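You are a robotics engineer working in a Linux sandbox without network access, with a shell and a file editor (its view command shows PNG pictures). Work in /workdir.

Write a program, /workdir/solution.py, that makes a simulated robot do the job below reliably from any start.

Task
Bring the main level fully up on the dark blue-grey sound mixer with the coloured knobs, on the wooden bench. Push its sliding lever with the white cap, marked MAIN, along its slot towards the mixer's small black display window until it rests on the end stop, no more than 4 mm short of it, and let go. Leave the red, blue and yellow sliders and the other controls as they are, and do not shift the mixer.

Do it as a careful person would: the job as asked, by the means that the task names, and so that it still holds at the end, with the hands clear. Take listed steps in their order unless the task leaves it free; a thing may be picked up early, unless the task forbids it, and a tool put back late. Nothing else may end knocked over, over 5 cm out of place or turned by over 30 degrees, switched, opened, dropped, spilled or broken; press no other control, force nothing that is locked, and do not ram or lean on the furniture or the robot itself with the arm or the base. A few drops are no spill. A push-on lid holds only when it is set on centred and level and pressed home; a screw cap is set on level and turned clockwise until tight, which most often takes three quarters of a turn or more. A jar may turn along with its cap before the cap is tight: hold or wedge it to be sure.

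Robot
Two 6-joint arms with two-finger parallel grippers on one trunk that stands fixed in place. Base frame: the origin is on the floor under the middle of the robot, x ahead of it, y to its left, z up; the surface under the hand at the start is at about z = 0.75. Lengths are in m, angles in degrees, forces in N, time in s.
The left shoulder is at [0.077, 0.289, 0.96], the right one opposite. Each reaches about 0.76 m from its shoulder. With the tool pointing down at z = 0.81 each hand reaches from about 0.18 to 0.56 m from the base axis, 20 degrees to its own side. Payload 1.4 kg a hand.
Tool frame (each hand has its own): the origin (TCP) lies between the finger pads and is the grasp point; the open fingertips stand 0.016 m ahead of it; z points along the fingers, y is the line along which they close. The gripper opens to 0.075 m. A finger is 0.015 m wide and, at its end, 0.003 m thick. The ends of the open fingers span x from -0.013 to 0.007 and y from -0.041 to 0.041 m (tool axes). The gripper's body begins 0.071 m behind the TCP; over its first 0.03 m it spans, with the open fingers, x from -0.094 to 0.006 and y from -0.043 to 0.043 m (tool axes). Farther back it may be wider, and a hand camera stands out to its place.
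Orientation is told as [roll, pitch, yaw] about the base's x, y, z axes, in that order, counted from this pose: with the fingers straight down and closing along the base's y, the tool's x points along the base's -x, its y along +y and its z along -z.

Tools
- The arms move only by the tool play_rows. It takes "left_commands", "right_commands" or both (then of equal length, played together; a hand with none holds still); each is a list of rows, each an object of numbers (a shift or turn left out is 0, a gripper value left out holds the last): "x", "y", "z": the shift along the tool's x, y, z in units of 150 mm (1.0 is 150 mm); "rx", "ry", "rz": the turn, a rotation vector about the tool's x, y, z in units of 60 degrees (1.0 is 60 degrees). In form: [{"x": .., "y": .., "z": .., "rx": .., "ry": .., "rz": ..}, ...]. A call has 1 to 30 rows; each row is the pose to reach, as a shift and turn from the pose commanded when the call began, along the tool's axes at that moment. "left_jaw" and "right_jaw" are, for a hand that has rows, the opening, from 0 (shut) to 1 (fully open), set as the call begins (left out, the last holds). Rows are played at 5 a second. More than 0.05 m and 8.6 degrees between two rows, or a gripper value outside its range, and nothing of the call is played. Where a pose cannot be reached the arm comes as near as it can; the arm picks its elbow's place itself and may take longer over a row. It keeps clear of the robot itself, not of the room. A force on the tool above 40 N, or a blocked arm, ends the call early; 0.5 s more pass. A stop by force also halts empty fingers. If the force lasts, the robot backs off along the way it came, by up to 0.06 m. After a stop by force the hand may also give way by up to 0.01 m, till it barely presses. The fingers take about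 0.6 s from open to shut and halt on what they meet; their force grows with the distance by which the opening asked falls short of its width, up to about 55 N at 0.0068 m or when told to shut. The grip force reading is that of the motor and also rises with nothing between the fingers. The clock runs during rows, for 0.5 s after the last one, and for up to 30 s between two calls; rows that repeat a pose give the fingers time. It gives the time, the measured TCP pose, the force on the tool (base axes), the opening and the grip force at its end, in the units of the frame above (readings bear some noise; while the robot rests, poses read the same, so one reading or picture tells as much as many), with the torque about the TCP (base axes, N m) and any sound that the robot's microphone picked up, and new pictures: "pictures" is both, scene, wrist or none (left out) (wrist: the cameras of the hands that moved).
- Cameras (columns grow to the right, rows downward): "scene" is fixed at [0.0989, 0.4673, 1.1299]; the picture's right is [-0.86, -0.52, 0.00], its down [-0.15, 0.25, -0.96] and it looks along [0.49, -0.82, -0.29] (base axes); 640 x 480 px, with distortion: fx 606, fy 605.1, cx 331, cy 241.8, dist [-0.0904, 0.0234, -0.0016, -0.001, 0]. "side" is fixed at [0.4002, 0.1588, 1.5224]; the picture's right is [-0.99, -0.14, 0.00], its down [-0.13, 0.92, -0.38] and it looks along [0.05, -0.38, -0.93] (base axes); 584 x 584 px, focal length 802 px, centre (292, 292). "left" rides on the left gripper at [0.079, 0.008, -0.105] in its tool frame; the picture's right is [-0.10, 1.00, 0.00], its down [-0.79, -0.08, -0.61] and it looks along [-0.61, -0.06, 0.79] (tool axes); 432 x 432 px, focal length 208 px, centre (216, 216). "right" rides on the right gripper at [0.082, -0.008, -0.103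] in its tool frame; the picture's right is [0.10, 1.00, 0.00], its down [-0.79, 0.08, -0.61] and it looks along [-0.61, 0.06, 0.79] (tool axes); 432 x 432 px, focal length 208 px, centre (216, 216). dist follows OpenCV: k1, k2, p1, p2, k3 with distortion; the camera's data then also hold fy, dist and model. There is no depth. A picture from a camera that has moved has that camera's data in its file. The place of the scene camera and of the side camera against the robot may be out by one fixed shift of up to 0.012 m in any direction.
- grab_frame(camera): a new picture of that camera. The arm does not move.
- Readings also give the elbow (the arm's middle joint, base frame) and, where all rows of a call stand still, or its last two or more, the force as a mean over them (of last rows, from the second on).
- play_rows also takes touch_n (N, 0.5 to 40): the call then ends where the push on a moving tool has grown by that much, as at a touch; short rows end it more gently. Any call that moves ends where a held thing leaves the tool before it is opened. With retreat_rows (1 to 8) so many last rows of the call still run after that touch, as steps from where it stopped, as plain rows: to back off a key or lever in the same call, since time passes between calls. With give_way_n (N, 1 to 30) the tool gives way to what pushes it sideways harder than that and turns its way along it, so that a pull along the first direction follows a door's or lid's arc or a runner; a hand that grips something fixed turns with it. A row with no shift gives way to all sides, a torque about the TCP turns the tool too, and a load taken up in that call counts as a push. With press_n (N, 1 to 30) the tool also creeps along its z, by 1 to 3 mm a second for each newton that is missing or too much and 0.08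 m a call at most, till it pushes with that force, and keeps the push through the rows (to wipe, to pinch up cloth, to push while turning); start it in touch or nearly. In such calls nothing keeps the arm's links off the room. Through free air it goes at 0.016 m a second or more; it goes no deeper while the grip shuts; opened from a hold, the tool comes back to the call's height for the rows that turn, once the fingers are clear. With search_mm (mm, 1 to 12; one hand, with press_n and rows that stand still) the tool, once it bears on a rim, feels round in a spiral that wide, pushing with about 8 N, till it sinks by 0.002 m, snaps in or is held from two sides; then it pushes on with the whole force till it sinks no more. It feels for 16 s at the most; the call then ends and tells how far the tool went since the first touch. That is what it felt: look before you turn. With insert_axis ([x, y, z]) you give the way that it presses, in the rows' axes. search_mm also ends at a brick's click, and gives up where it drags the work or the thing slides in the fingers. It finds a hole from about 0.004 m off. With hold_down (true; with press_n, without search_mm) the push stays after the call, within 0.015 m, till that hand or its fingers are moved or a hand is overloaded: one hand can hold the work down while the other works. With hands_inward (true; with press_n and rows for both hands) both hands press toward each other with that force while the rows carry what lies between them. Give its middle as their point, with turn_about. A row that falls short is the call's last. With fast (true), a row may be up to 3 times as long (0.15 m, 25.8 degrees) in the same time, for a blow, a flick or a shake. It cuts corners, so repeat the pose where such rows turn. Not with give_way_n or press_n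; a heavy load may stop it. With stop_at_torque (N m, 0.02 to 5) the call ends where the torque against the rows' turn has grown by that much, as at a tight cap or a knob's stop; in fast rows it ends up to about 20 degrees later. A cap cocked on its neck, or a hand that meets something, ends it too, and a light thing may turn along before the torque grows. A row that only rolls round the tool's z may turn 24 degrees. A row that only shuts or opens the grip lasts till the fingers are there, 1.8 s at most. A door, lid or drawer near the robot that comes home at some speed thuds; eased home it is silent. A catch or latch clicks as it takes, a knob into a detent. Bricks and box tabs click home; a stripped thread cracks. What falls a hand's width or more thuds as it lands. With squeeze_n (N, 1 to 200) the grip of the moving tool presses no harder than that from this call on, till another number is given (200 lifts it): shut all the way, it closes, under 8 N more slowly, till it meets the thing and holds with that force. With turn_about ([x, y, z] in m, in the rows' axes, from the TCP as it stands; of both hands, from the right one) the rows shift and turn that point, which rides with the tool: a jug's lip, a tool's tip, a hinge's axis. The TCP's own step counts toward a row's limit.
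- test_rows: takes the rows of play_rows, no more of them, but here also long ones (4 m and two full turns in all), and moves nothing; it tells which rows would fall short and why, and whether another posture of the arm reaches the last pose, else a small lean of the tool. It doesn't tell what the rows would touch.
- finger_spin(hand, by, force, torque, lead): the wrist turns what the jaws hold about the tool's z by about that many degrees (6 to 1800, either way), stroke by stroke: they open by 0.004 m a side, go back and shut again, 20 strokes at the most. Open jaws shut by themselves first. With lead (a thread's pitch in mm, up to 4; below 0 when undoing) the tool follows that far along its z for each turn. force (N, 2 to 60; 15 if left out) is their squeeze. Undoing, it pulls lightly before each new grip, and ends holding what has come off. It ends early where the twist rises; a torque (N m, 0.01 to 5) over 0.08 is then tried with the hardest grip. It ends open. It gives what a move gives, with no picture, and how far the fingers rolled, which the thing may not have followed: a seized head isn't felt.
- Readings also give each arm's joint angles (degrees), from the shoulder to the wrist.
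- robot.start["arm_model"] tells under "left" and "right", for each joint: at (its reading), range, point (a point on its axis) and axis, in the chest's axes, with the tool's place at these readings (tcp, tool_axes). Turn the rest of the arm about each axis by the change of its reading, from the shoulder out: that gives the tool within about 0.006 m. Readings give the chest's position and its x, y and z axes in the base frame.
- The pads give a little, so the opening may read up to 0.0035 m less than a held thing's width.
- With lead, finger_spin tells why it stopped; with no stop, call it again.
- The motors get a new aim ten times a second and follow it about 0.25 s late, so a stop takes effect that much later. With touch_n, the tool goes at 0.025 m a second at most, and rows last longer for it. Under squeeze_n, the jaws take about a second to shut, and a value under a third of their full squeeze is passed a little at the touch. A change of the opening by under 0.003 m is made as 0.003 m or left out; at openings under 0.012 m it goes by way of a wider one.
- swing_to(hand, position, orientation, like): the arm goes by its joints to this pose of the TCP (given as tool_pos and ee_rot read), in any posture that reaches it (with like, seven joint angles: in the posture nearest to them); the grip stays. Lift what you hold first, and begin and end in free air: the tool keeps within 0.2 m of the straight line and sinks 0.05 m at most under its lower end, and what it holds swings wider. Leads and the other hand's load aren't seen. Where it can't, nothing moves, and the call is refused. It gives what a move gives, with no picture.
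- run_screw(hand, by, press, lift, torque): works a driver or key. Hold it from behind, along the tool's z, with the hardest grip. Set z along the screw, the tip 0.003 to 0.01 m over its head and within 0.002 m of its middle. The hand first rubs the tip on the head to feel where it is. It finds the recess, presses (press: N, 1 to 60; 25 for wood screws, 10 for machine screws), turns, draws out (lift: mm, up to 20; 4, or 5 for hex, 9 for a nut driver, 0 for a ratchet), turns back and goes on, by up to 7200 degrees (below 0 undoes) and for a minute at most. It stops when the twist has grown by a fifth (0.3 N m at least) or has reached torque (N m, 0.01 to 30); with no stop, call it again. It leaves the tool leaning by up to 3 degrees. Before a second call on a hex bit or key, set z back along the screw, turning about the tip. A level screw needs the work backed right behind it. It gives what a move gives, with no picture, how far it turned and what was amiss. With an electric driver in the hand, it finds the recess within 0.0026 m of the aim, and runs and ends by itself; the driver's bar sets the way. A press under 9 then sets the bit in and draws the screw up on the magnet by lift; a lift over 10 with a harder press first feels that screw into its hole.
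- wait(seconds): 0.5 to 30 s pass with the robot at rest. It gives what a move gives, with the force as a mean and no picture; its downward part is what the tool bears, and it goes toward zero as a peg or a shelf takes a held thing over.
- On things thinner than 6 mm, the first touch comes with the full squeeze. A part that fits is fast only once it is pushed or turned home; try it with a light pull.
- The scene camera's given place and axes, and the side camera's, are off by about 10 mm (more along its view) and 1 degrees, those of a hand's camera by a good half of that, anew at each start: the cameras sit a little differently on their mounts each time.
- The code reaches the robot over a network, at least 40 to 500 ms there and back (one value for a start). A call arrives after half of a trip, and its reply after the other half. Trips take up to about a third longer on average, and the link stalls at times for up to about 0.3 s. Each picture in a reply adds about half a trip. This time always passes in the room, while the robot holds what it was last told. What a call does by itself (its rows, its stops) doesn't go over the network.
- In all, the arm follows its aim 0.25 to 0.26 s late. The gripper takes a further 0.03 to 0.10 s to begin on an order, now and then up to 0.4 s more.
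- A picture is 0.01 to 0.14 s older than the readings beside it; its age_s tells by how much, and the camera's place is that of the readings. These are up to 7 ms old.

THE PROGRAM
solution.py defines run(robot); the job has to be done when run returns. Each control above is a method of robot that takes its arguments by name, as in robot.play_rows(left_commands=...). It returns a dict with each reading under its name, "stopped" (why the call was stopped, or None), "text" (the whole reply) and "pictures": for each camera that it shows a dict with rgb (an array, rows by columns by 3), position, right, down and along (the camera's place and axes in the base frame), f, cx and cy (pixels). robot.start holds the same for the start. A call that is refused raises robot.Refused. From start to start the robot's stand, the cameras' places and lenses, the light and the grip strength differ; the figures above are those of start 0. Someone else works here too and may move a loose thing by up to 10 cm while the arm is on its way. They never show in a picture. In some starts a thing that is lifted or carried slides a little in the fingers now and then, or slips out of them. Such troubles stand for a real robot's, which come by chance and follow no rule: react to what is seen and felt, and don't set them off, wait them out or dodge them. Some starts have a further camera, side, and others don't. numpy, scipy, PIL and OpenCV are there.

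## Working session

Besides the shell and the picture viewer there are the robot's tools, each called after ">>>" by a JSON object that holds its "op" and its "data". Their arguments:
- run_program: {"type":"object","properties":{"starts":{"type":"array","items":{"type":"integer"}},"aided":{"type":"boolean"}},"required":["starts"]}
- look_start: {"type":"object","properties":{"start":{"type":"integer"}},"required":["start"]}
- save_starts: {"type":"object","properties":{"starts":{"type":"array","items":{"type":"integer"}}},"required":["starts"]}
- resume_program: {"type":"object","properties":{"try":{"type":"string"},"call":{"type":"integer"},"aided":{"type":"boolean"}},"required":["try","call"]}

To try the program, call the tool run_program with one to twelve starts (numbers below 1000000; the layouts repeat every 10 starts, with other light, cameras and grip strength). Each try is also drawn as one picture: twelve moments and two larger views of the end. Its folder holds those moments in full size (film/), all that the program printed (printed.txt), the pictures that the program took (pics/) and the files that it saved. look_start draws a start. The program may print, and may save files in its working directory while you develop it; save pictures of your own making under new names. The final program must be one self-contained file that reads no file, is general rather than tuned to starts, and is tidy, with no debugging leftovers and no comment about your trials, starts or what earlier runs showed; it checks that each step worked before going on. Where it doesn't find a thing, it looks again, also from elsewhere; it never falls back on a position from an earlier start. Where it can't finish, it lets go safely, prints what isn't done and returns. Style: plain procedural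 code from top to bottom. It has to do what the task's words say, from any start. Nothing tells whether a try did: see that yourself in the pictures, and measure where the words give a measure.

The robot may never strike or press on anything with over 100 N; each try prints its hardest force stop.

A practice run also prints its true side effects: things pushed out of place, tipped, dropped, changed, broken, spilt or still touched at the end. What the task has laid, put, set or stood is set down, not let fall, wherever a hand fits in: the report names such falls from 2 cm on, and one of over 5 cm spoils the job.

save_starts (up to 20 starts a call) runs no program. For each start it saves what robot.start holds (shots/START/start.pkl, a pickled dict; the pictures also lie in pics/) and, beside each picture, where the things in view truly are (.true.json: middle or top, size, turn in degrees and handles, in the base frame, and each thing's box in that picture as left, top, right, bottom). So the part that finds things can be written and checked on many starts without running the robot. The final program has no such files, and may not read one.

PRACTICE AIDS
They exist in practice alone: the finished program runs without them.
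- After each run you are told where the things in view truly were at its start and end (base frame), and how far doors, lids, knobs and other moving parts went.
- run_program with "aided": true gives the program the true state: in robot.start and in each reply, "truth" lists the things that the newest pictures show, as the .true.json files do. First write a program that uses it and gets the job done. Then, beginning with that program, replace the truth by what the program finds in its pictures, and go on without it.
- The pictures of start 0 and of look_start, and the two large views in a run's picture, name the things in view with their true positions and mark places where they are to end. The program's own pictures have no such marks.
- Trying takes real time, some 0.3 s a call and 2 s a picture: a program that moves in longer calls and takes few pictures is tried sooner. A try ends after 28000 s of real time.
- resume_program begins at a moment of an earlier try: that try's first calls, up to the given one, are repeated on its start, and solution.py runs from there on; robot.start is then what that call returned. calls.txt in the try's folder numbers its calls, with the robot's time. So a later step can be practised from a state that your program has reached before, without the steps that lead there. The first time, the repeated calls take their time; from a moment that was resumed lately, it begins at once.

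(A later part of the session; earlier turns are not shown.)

View /workdir/view/right.png

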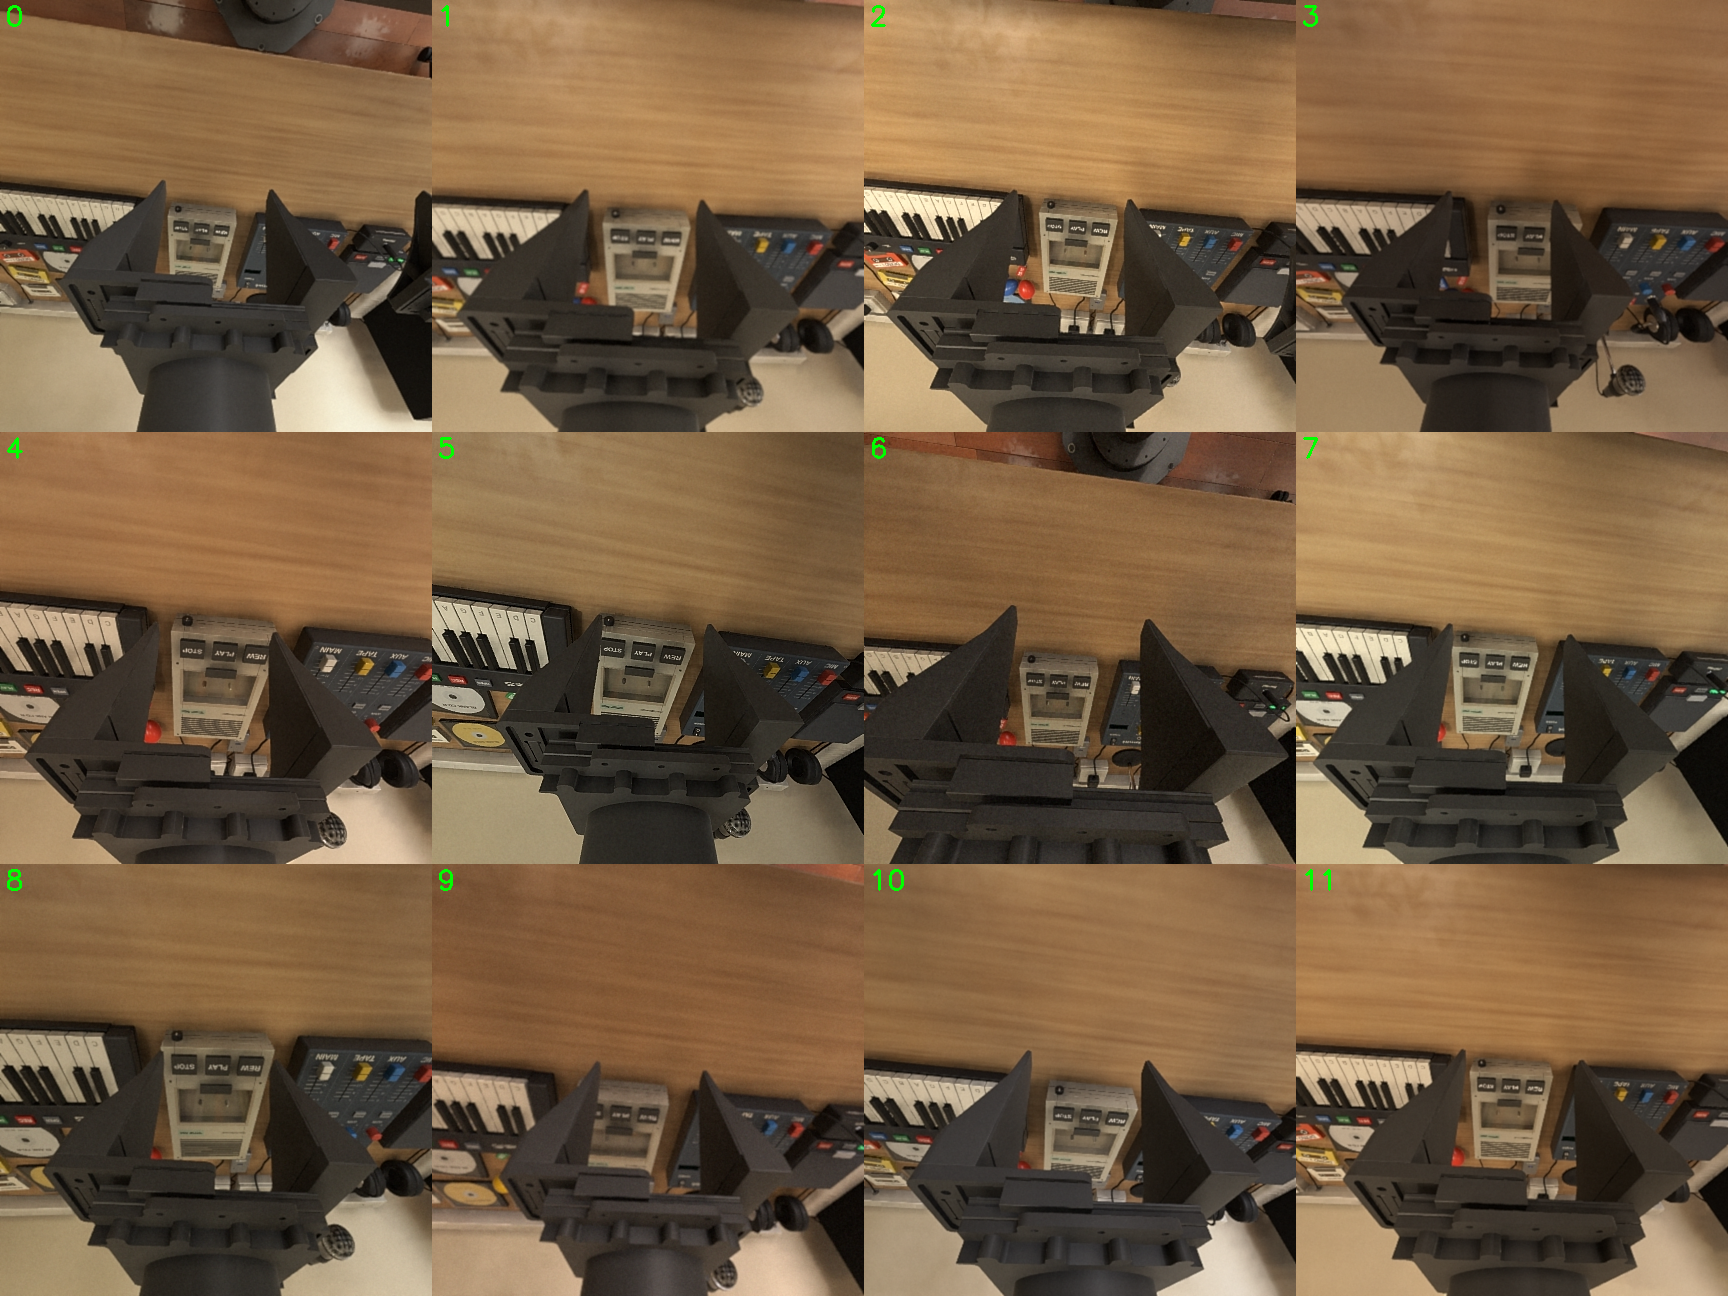

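```bash
cd /workdir; cat > devlib.txt <<'E'
import numpy as np, pickle, cv2
from scipy.spatial.transform import Rotation as Ro
np.set_printoptions(precision=4,suppress=True,linewidth=200)
R0=np.diag([-1.,1,-1])
def rot(rpy): return Ro.from_euler('xyz',rpy,degrees=True).as_matrix()@R0
def rpy(R): return Ro.from_matrix(R@R0.T).as_euler('xyz',degrees=True)
LOG=[]
CMD={}
def init(robot):
    for h in('left','right'):
        CMD[h]=(np.array(robot.start[h+'_tool_pos']),rot(robot.start[h+'_ee_rot']))
def rows_to(h,p,R,step=0.03,ang=6,hold=1):
    p0,Ra=CMD[h]
    d=Ra.T@(np.array(p)-p0); w=Ro.from_matrix(Ra.T@R).as_rotvec(degrees=True)
    n=int(max(1,np.ceil(np.linalg.norm(d)/step),np.ceil(np.linalg.norm(w)/ang)))
    n=min(n,30-hold)
    out=[]
    for i in list(range(1,n+1))+[n]*hold:
        a=d*i/n/.15;b=w*i/n/60
        out.append(dict(x=a[0],y=a[1],z=a[2],rx=b[0],ry=b[1],rz=b[2]))
    return [{k:float(v) for k,v in r.items()} for r in out]
def go(robot,h,p,R,jaw=None,pic='wrist',tag='',step=0.03,hold=1,**kw):
    a={h+'_commands':rows_to(h,p,R,step,hold=hold)}
    if jaw is not None:a[h+'_jaw']=jaw
    r=robot.play_rows(pictures=pic,**a,**kw)
    CMD[h]=(np.array(p,float),R)
    print(tag,h,'t',r['time'],'cmd',np.array(p),rpy(R).round(1),'err',((np.array(r[h+'_tool_pos'])-p)*1000).round(1),r[h+'_ee_rot'],'F',r[h+'_ft_force'],'w',r[h+'_width'],r['stopped'],r[h+'_joint angles'])
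    r['tag']=tag;r['hand']=h;r['cmd']=CMD[h]
    LOG.append(r)
    return r
def save(): pickle.dump(LOG,open('log.pkl','wb'))
def truth(r,n):
    t=r['truth']
    if isinstance(t,dict): t=t['things']
    return [a for a in t if a['name']==n][0]
E
cat devlib.txt > solution.py; cat >> solution.py <<'E'
def run(robot):
    init(robot)
    m=np.array(truth(robot.start,'main fader')['centre'])
    go(robot,'left',[0.28,0.33,1.0],rot([0,0,0]),pic='none')
    go(robot,'right',m+[-0.10,0,0.16],rot([0,0,0]),pic='both',tag='look0')
    go(robot,'right',m+[-0.06,0,0.10],rot([0,0,0]),tag='look1')
    go(robot,'right',m+[-0.06,0,0.10],rot([0,0,0]),jaw=0,hold=4,tag='look1shut')
    go(robot,'right',m+[0.0,0,0.12],rot([0,-20,0]),jaw=0,tag='look2')
    go(robot,'right',m+[0.03,0,0.10],rot([0,-30,0]),jaw=0,tag='look3')
    go(robot,'right',m+[-0.02,0,0.05],rot([0,-30,0]),jaw=0,pic='both',tag='look4')
    go(robot,'right',m+[-0.02,0,0.035],rot([0,-30,0]),jaw=1,hold=4,tag='look5')
    go(robot,'right',m+[-0.02,0,0.08],rot([0,-30,0]),jaw=0,hold=4,tag='look6')
    Rs=rot([0,-30,0])@Ro.from_euler('z',-80,degrees=True).as_matrix()
    print(robot.test_rows(right_commands=rows_to('right',m+[-0.02,0,0.08],Rs))['text'])
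    go(robot,'right',m+[-0.02,0,0.08],Rs,pic='both',tag='side1')
    go(robot,'right',m+[-0.02,0,0.045],Rs,pic='both',tag='side2')
    go(robot,'right',m+[-0.02,0,0.10],Rs,pic='none',tag='side2')
    print(LOG[-1]['text'])
    save()
E
```

```text
(no output)
```

>>> {"op": "run_program", "data": {"starts": [0], "aided": true}}

```text
start 0: the program ran to its end; ended at 21 s after 13 calls; force stops 0; side effects: none; picture: runs/002_start0/film.png
truly, at the start (base frame, m): main fader middle [0.517, -0.022, 0.802], slid to 0.0 (shut 0.0, open 0.06); mic fader middle [0.517, 0.122, 0.802], slid to 0.0 (shut 0.0, open 0.06); aux fader middle [0.517, 0.076, 0.802], slid to 0.0 (shut 0.0, open 0.06); tape fader middle [0.517, 0.03, 0.802], slid to 0.0 (shut 0.0, open 0.06); headphone plug middle [0.52, 0.255, 0.793], turned -90.0 degrees; tape play key middle [0.513, -0.165, 0.802], slid to -0.0 (shut 0.0, open 0.004); tape rewind key middle [0.513, -0.123, 0.802], slid to -0.0 (shut 0.0, open 0.004); tape volume knob middle [0.485, -0.217, 0.779], turned to 135.0 degrees (shut 0.0, open 270.0); tape stop key middle [0.513, -0.207, 0.802], slid to -0.0 (shut 0.0, open 0.004); headphone amplifier middle [0.52, 0.262, 0.768], turned -90.0 degrees; mic mute key middle [0.607, 0.122, 0.797], slid to -0.0 (shut 0.0, open 0.002); aux mute key middle [0.607, 0.076, 0.797], slid to -0.0 (shut 0.0, open 0.002); burn key middle [0.575, 0.232, 0.78], slid to -0.0 (shut 0.0, open 0.002); tape mute key middle [0.607, 0.03, 0.797], slid to -0.0 (shut 0.0, open 0.002); mixer middle [0.622, 0.05, 0.772], turned -90.0 degrees; headphone cord middle [0.612, 0.191, 0.777]
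truly, at the end (base frame, m): main fader middle [0.517, -0.022, 0.802], slid to 0.0 (shut 0.0, open 0.06); tape rewind key middle [0.513, -0.123, 0.802], slid to -0.0 (shut 0.0, open 0.004); tape fader middle [0.517, 0.03, 0.802], slid to 0.0 (shut 0.0, open 0.06); tape play key middle [0.513, -0.165, 0.802], slid to -0.0 (shut 0.0, open 0.004); aux fader middle [0.517, 0.076, 0.802], slid to 0.0 (shut 0.0, open 0.06); tape stop key middle [0.513, -0.207, 0.802], slid to -0.0 (shut 0.0, open 0.004); tape player lid middle [0.588, -0.165, 0.801], turned to -0.0 degrees (shut 0.0, open 90.0); tape mute key middle [0.607, 0.03, 0.797], slid to -0.0 (shut 0.0, open 0.002); tape volume knob middle [0.485, -0.217, 0.779], turned to 135.0 degrees (shut 0.0, open 270.0); mic fader middle [0.517, 0.122, 0.802], slid to 0.0 (shut 0.0, open 0.06); aux mute key middle [0.607, 0.076, 0.797], slid to -0.0 (shut 0.0, open 0.002); mixer middle [0.622, 0.05, 0.772], turned -90.0 degrees; tape player middle [0.622, -0.165, 0.774], turned -90.0 degrees; tape gain knob middle [0.651, 0.03, 0.804], turned to 135.0 degrees (shut 0.0, open 270.0); aux gain knob middle [0.651, 0.076, 0.804], turned to 135.0 degrees (shut 0.0, open 270.0); mic mute key middle [0.607, 0.122, 0.797], slid to -0.0 (shut 0.0, open 0.002)
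truly, parts that move: main fader slides from 0 (shut) to 60 (open) mm: 0 at the start, 0 to 0 on the way, 0 at the end; mic fader slides from 0 (shut) to 60 (open) mm: 0 at the start, 0 to 0 on the way, 0 at the end; aux fader slides from 0 (shut) to 60 (open) mm: 0 at the start, 0 to 0 on the way, 0 at the end; tape fader slides from 0 (shut) to 60 (open) mm: 0 at the start, 0 to 0 on the way, 0 at the end; tape play key slides from 0 (shut) to 4 (open) mm: -0 at the start, -0 to -0 on the way, -0 at the end; tape rewind key slides from 0 (shut) to 4 (open) mm: -0 at the start, -0 to -0 on the way, -0 at the end; tape volume knob turns from 0 (shut) to 270 (open) degrees: 135 at the start, 135 to 135 on the way, 135 at the end; tape stop key slides from 0 (shut) to 4 (open) mm: -0 at the start, -0 to -0 on the way, -0 at the end
] err [-36.3 -36.   13. ] [0.3, 0.1, -0.3] F [-8.5, -4.5, -1.8] w 0.075 None [30.7, 49.2, 0.0, 49.3, 81.4, 89.7, 31.0]
look1shut right t 7.8 cmd [ 0.457 -0.022  0.902] [0. 0. 0.] err [-34.6 -35.8  12.7] [0.3, -0.2, 0.0] F [0.0, -0.5, 0.9] w 0.0 None [30.7, 49.4, 0.0, 49.0, 81.2, 89.9, 30.7]
look2 right t 9.3 cmd [ 0.517 -0.022  0.922] [  0. -20.   0.] err [-34.6 -35.4   3.7] [0.0, -19.2, -0.4] F [1.3, 0.8, 0.1] w 0.0 None [30.6, 43.9, 0.0, 55.8, 63.7, 99.8, 29.6]
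look3 right t 10.5 cmd [ 0.547 -0.022  0.902] [  0. -30.   0.] err [-34.4 -35.1   3.1] [0.1, -29.0, -0.3] F [3.8, 2.8, 1.3] w 0.0 None [30.6, 41.1, 0.0, 67.3, 46.1, 104.3, 27.7]
look4 right t 11.9 cmd [ 0.497 -0.022  0.852] [  0. -30.   0.] err [-33.1 -37.3   3.7] [0.0, -29.4, 0.2] F [4.6, 4.2, 0.8] w 0.0 None [33.7, 33.7, 0.0, 91.1, 30.1, 105.8, 30.0]
look5 right t 13.5 cmd [ 0.497 -0.022  0.837] [  0. -30.   0.] err [-31.6 -36.6  11.9] [0.7, -30.4, -0.2] F [1.7, 1.0, 1.3] w 0.075 None [33.7, 33.8, 0.0, 93.0, 27.0, 105.7, 30.0]
look6 right t 15.3 cmd [ 0.497 -0.022  0.882] [  0. -30.   0.] err [-34.6 -38.5   1. ] [-0.2, -29.1, 0.4] F [-0.2, -1.0, -2.6] w 0.0 None [33.7, 31.6, 0.0, 87.8, 35.8, 105.7, 29.9]
every row is in reach
side1 right t 19.0 cmd [ 0.497 -0.022  0.882] [-29.6  -5.   81.3] err [-31.8 -36.   11.7] [-29.7, -5.9, 80.7] F [0.1, -0.9, 0.1] w 0.0 None [40.9, 32.6, 0.0, 87.9, 35.4, 108.9, -42.4]
side2 right t 20.2 cmd [ 0.497 -0.022  0.847] [-29.6  -5.   81.3] err [-32.7 -36.   15.6] [-29.8, -5.9, 80.9] F [0.7, 1.1, 1.9] w 0.0 None [40.9, 34.8, 0.0, 92.0, 29.0, 108.9, -42.5]
side2 right t 21.4 cmd [ 0.497 -0.022  0.902] [-29.6  -5.   81.3] err [-33.9 -38.    1.3] [-29.0, -4.9, 80.9] F [0.8, 0.0, -2.1] w 0.0 None [40.8, 32.3, 0.0, 86.0, 38.8, 108.9, -42.6]
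time: 21.4
left_tool_pos: [0.2794, 0.3308, 0.9971]
left_ee_rot: [0.5, 0.6, 0.2]
left_ft_force: [0.0, 0.0, -1.3]
left_wrist_torque: [0.04, -0.02, 0.04]
left_width: 0.075
left_finger_force: 0.0
left_joint angles: [-6.4, -1.0, 0.0, 101.8, 79.8, 90.6, -6.2]
left_elbow: [0.075, 0.3021, 1.2242]
right_tool_pos: [0.4631, -0.06, 0.9033]
right_ee_rot: [-29.0, -4.9, 80.9]
right_ft_force: [0.8, 0.0, -2.1]
right_wrist_torque: [0.06, -0.01, -0.04]
right_width: 0.0
right_finger_force: 42.0
right_joint angles: [40.8, 32.3, 0.0, 86.0, 38.8, 108.9, -42.6]
right_elbow: [0.182, -0.195, 1.1831]
right joints allow a turn about the tool's z of: [170.0, -70.0]
chest position: [-0.0, 0.0, 0.96]
chest axes: [[1.0, 0.0, 0.0], [0.0, 1.0, 0.0], [0.0, 0.0, 1.0]]
```

```bash
cd /workdir; ls -R runs | head -60; head -c 1500 runs/002_start0/printed.txt; cat runs/002_start0/calls.txt | cut -c1-400
```

```text
runs:
002_start0

runs/002_start0:
calls.txt
film
film.png
log.pkl
pics
printed.txt
solution.py

runs/002_start0/film:
00_0s.png
01_4s.png
02_4s.png
03_9s.png
04_9s.png
05_12s.png
06_12s.png
07_19s.png
08_19s.png
09_20s.png
10_20s.png
11_21s.png

runs/002_start0/pics:
000_left.json
000_left.png
000_right.json
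000_right.png
000_scene.json
000_scene.png
000_side.json
000_side.png
002_right.json
002_right.png
002_scene.json
002_scene.png
003_right.json
003_right.png
004_right.json
004_right.png
005_right.json
005_right.png
007_right.json
007_right.png
008_right.json
008_right.png
008_scene.json
008_scene.png
009_right.json
009_right.png
010_right.json
010_right.png
012_right.json
012_right.png
012_scene.json
012_scene.png
013_right.json
 left t 2.4 cmd [0.28 0.33 1.  ] [0. 0. 0.] err [-1.2  0.7 -3.6] [0.6, 0.9, 0.2] F [0.9, 0.0, -1.8] w 0.075 None [-6.3, -0.9, 0.0, 101.9, 79.7, 90.6, -6.1]
look0 right t 4.1 cmd [ 0.417 -0.022  0.962] [0. 0. 0.] err [-33.6 -38.3  12.6] [0.7, -0.4, 0.0] F [-7.2, -5.1, -2.7] w 0.075 None [33.0, 39.9, 0.0, 51.8, 87.6, 89.6, 33.0]
look1 right t 5.6 cmd [ 0.457 -0.022  0.902] [0. 0. 0.] err [-36.3 -36.   13. ] [0.3, 0.1, -0.3] F [-8.5, -4.5, -1.8] w 0.075 None [30.7, 49.2, 0.0, 49.3, 81.4, 89.7, 31.0]
look1shut right t 7.8 cmd [ 0.457 -0.022  0.902] [0. 0. 0.] err [-34.6 -35.8  12.7] [0.3, -0.2, 0.0] F [0.0, -0.5, 0.9] w 0.0 None [30.7, 49.4, 0.0, 49.0, 81.2, 89.9, 30.7]
look2 right t 9.3 cmd [ 0.517 -0.022  0.922] [  0. -20.   0.] err [-34.6 -35.4   3.7] [0.0, -19.2, -0.4] F [1.3, 0.8, 0.1] w 0.0 None [30.6, 43.9, 0.0, 55.8, 63.7, 99.8, 29.6]
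look3 right t 10.5 cmd [ 0.547 -0.022  0.902] [  0. -30.   0.] err [-34.4 -35.1   3.1] [0.1, -29.0, -0.3] F [3.8, 2.8, 1.3] w 0.0 None [30.6, 41.1, 0.0, 67.3, 46.1, 104.3, 27.7]
look4 right t 11.9 cmd [ 0.497 -0.022  0.852] [  0. -30.   0.] err [-33.1 -37.3   3.7] [0.0, -29.4, 0.2] F [4.6, 4.2, 0.8] w 0.0 None [33.7, 33.7, 0.0, 91.1, 30.1, 105.8, 30.0]
look5 right t 13.5 cmd [ 0.497 -0.022  0.837] [  0. -30.   0.] err [-31.6 -36.6  11.9] [0.7, -30.4, -0.2] F [1.7, 1.0, 1.3] w 0.075 None [33.7, 33.8, 0.0, 93.0, 27.0, 105.7, 30.0]
look6 right t 15.3 cmd [ 0.497 -0.022  0.882] [  0. -30.   0.] err [-34.6 -38.5   1. ] [-0.2, -29.1, 0.4] F [-0.2,1 2.4 s play_rows
2 4.1 s play_rows
3 5.6 s play_rows
4 7.8 s play_rows
5 9.3 s play_rows
6 10.5 s play_rows
7 11.9 s play_rows
8 13.5 s play_rows
9 15.3 s play_rows
10 15.4 s test_rows
11 19.0 s play_rows
12 20.2 s play_rows
13 21.4 s play_rows
```

View /workdir/runs/002_start0/film.png

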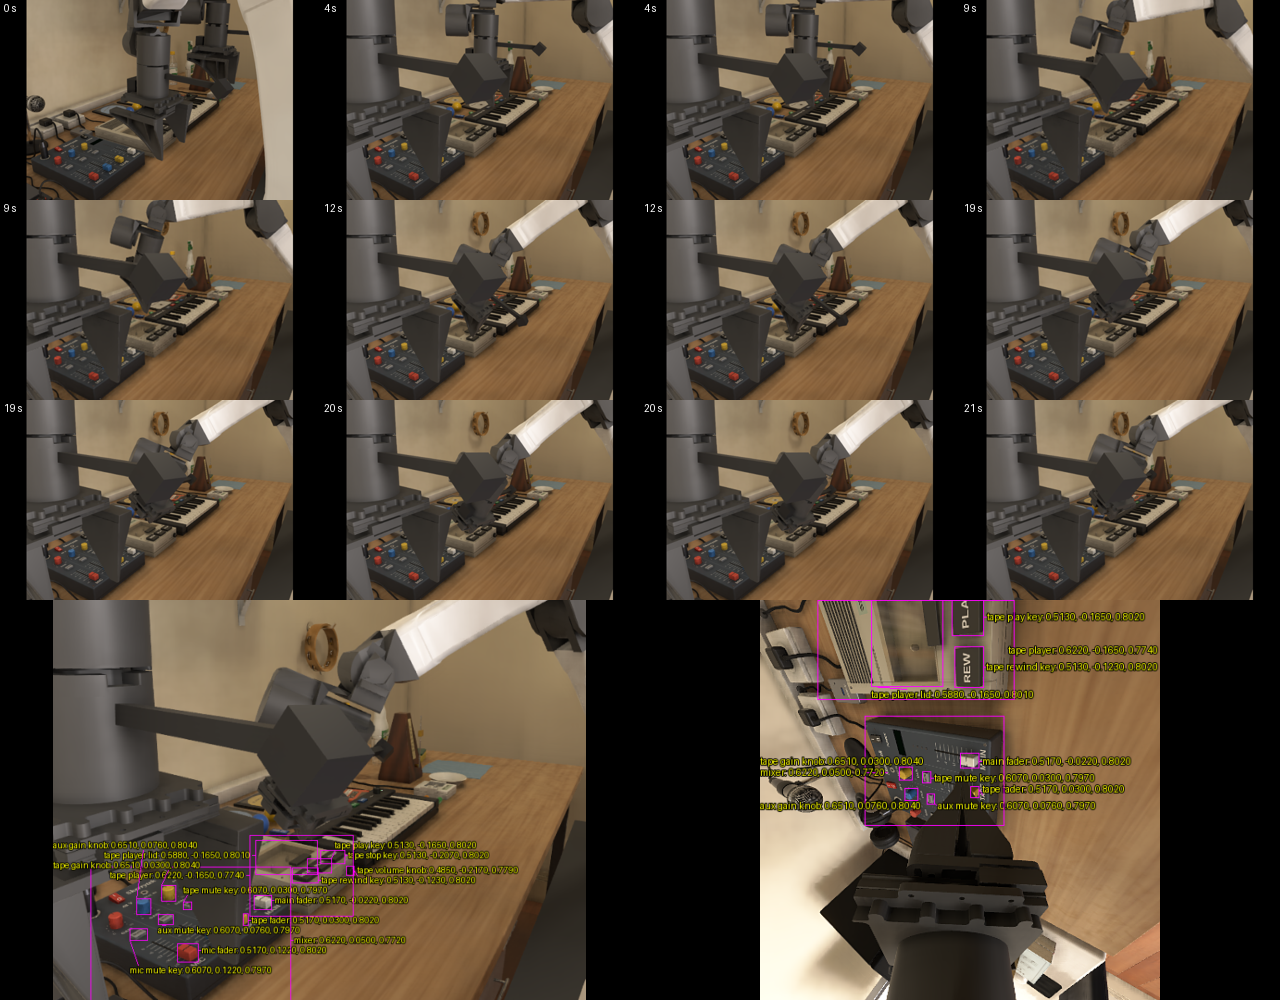

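```bash
cd /workdir; python3 -c "
import pickle,cv2,numpy as np
L=pickle.load(open('runs/002_start0/log.pkl','rb'))
print(L[1]['text'][:1500]); print([k for k in L[1]])
ims=[]
for r in L:
    if 'right' in r['pictures']:
        im=r['pictures']['right']['rgb'][:,:,::-1].copy(); cv2.putText(im,r['tag'],(5,25),0,0.8,(0,255,0),2); ims.append(im)
while len(ims)%4: ims.append(ims[0]*0)
cv2.imwrite('view/a.png',np.vstack([np.hstack(ims[i:i+4]) for i in range(0,len(ims),4)]))
"
```

```text
time: 4.1
left_tool_pos: [0.2789, 0.3307, 0.9965]
left_ee_rot: [0.5, 0.8, 0.2]
left_ft_force: [0.4, -0.6, -2.0]
left_wrist_torque: [0.09, -0.06, 0.05]
left_width: 0.075
left_finger_force: 0.1
left_joint angles: [-6.3, -0.9, 0.0, 101.9, 79.7, 90.6, -6.1]
left_elbow: [0.076, 0.302, 1.224]
right_tool_pos: [0.3834, -0.0603, 0.9746]
right_ee_rot: [0.7, -0.4, 0.0]
right_ft_force: [-7.2, -5.1, -2.7]
right_wrist_torque: [0.03, -0.04, 0.03]
right_width: 0.075
right_finger_force: 0.1
right_joint angles: [33.0, 39.9, 0.0, 51.8, 87.6, 89.6, 33.0]
right_elbow: [0.2191, -0.197, 1.1628]
right hand out of reach, approached as far as the arm can: row 6 (row 6: joint 4 at its end (1 is at the shoulder); short by 0.024 m and 0.0 degrees)
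right joints allow a turn about the tool's z of: [80.0, -10.0]
chest position: [-0.0, 0.0, 0.96]
chest axes: [[1.0, 0.0, 0.0], [0.0, 1.0, 0.0], [0.0, 0.0, 1.0]]
['stopped', 'text', 'time', 'left_tool_pos', 'left_ee_rot', 'left_ft_force', 'left_wrist_torque', 'left_width', 'left_finger_force', 'left_joint angles', 'left_elbow', 'right_tool_pos', 'right_ee_rot', 'right_ft_force', 'right_wrist_torque', 'right_width', 'right_finger_force', 'right_joint angles', 'right_elbow', 'right hand out of reach, approached as far as the arm can', "right joints allow a turn about the tool's z of", 'chest position', 'chest axes', 'truth', 'pictures', 'tag', 'hand', 'cmd']
```

View /workdir/view/a.png

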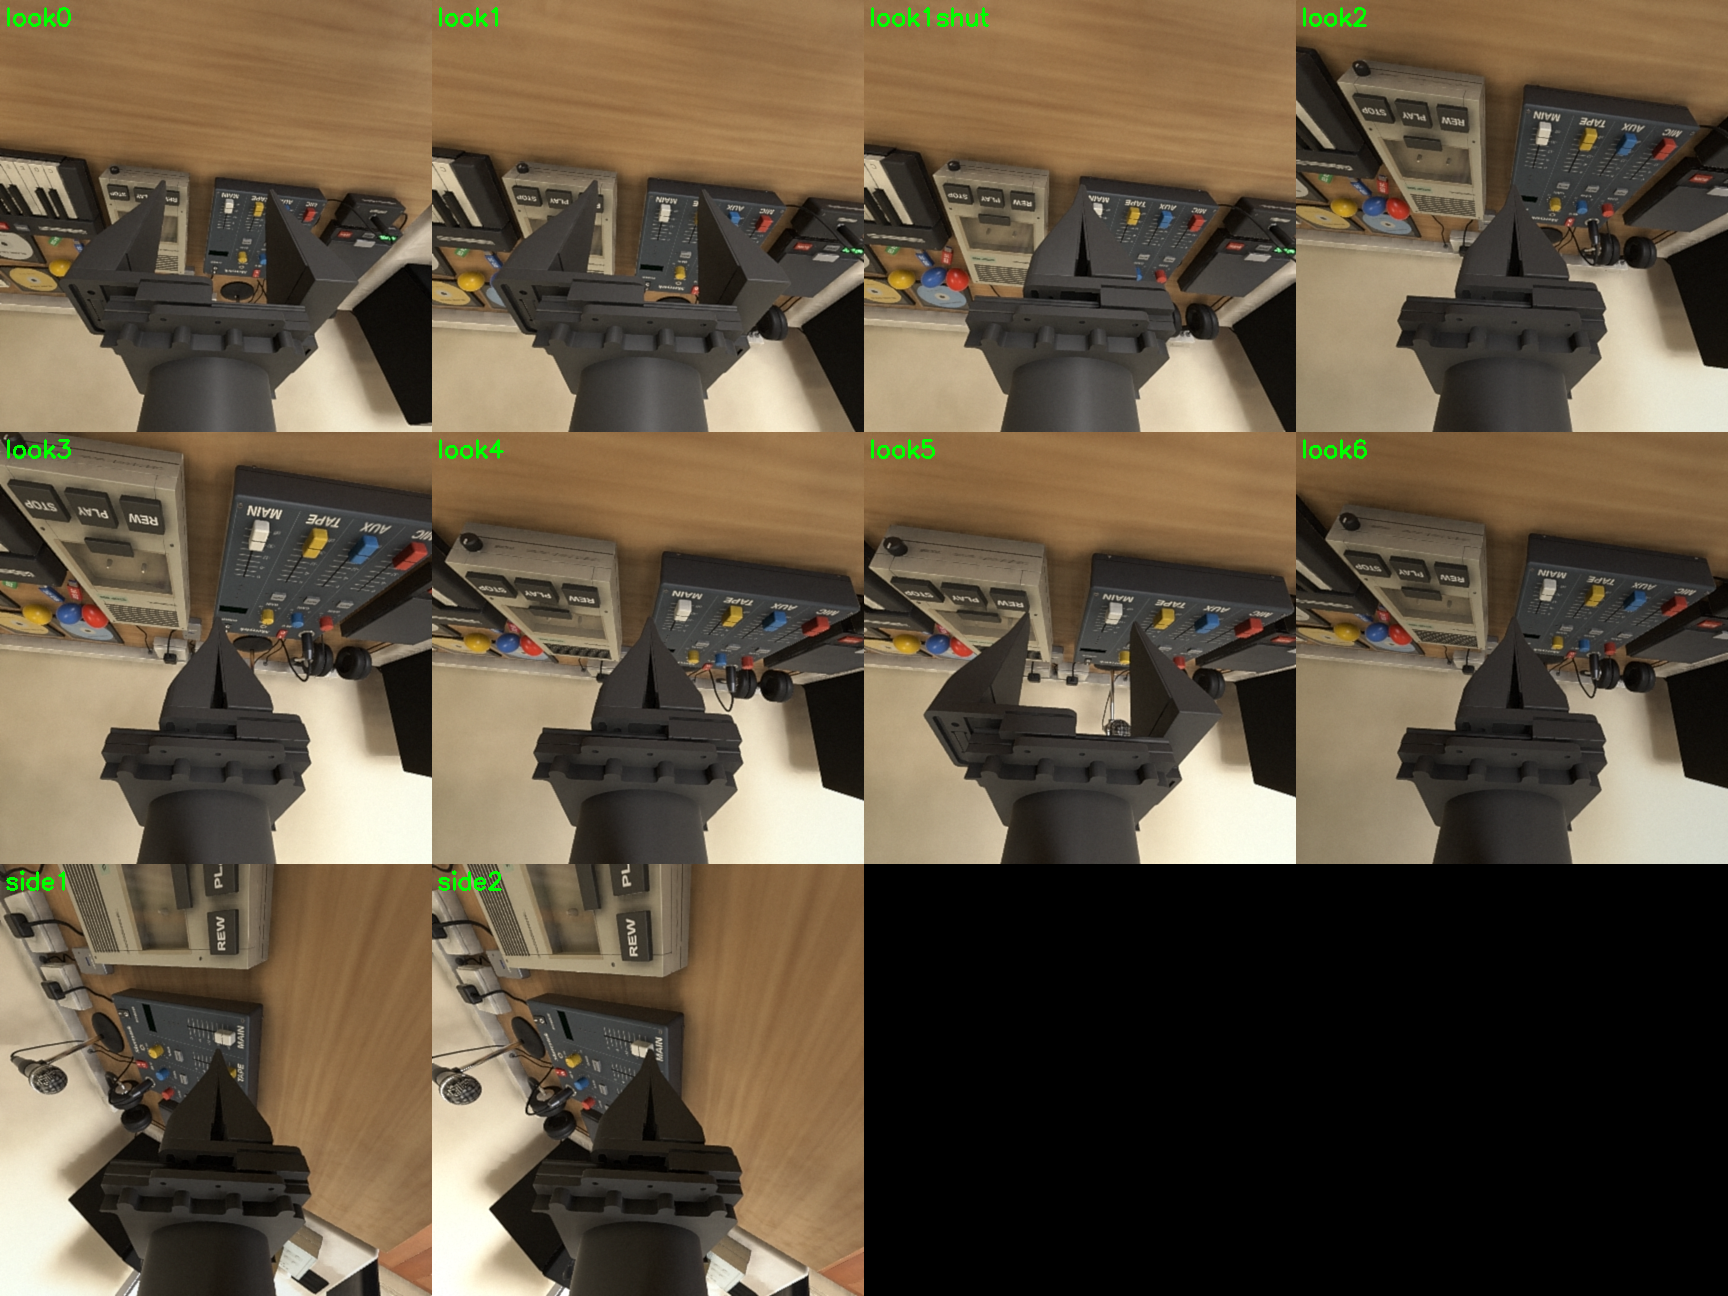

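```bash
cd /workdir; cat devlib.txt > solution.py; cat >> solution.py <<'E'
def grab(robot,c):
    try: r=robot.grab_frame(camera=c)
    except robot.Refused as e: print(e); return
    r['tag']='grab'+c; r['hand']=None; LOG.append(r)
def run(robot):
    init(robot)
    m=np.array(truth(robot.start,'main fader')['centre'])
    go(robot,'left',[0.24,0.30,0.95],rot([0,0,0]),pic='none')
    go(robot,'right',[0.27,-0.2,0.88],rot([0,0,0]),tag='open')
    go(robot,'right',[0.27,-0.2,0.88],rot([0,0,0]),jaw=0.5,hold=3,tag='half')
    go(robot,'right',[0.27,-0.2,0.88],rot([0,0,0]),jaw=0,hold=3,pic='both',tag='shut')
    grab(robot,'side')
    T=rot([0,-30,0])
    go(robot,'right',[0.45,-0.05,0.97],T,tag='survey')
    go(robot,'right',m+[0.03,0.04,0.12],T,tag='a')
    go(robot,'right',m+[0.05,0.02,0.07],T,tag='b')
    go(robot,'right',m+[0.07,0.0,0.06],T,tag='c')
    go(robot,'right',m+[-0.06,0.0,0.08],T,pic='none')
    for x,z in[(-.05,.06),(-.04,.05),(-.03,.045),(-.02,.045),(-.015,.045),(-.01,.045),(0,.045),(.02,.045),(.04,.045),(.06,.045),(.05,.045),(.03,.045)]:
        go(robot,'right',m+[x,0.0,z],T,tag='g')
    Rs=T@Ro.from_euler('z',-90,degrees=True).as_matrix()
    go(robot,'right',m+[0.03,0.08,0.11],Rs,tag='sa')
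    go(robot,'right',m+[0.03,0.04,0.07],Rs,tag='sb')
    go(robot,'right',m+[-0.06,0.0,0.08],Rs,pic='none')
    for x,z in[(-.05,.06),(-.04,.05),(-.03,.045),(-.02,.045),(-.015,.045),(-.01,.045),(0,.045),(.02,.045),(.04,.045),(.06,.045),(.05,.045),(.03,.045)]:
        go(robot,'right',m+[x,0.0,z],Rs,tag='sg')
    save()
E
```

```text
(no output)
```

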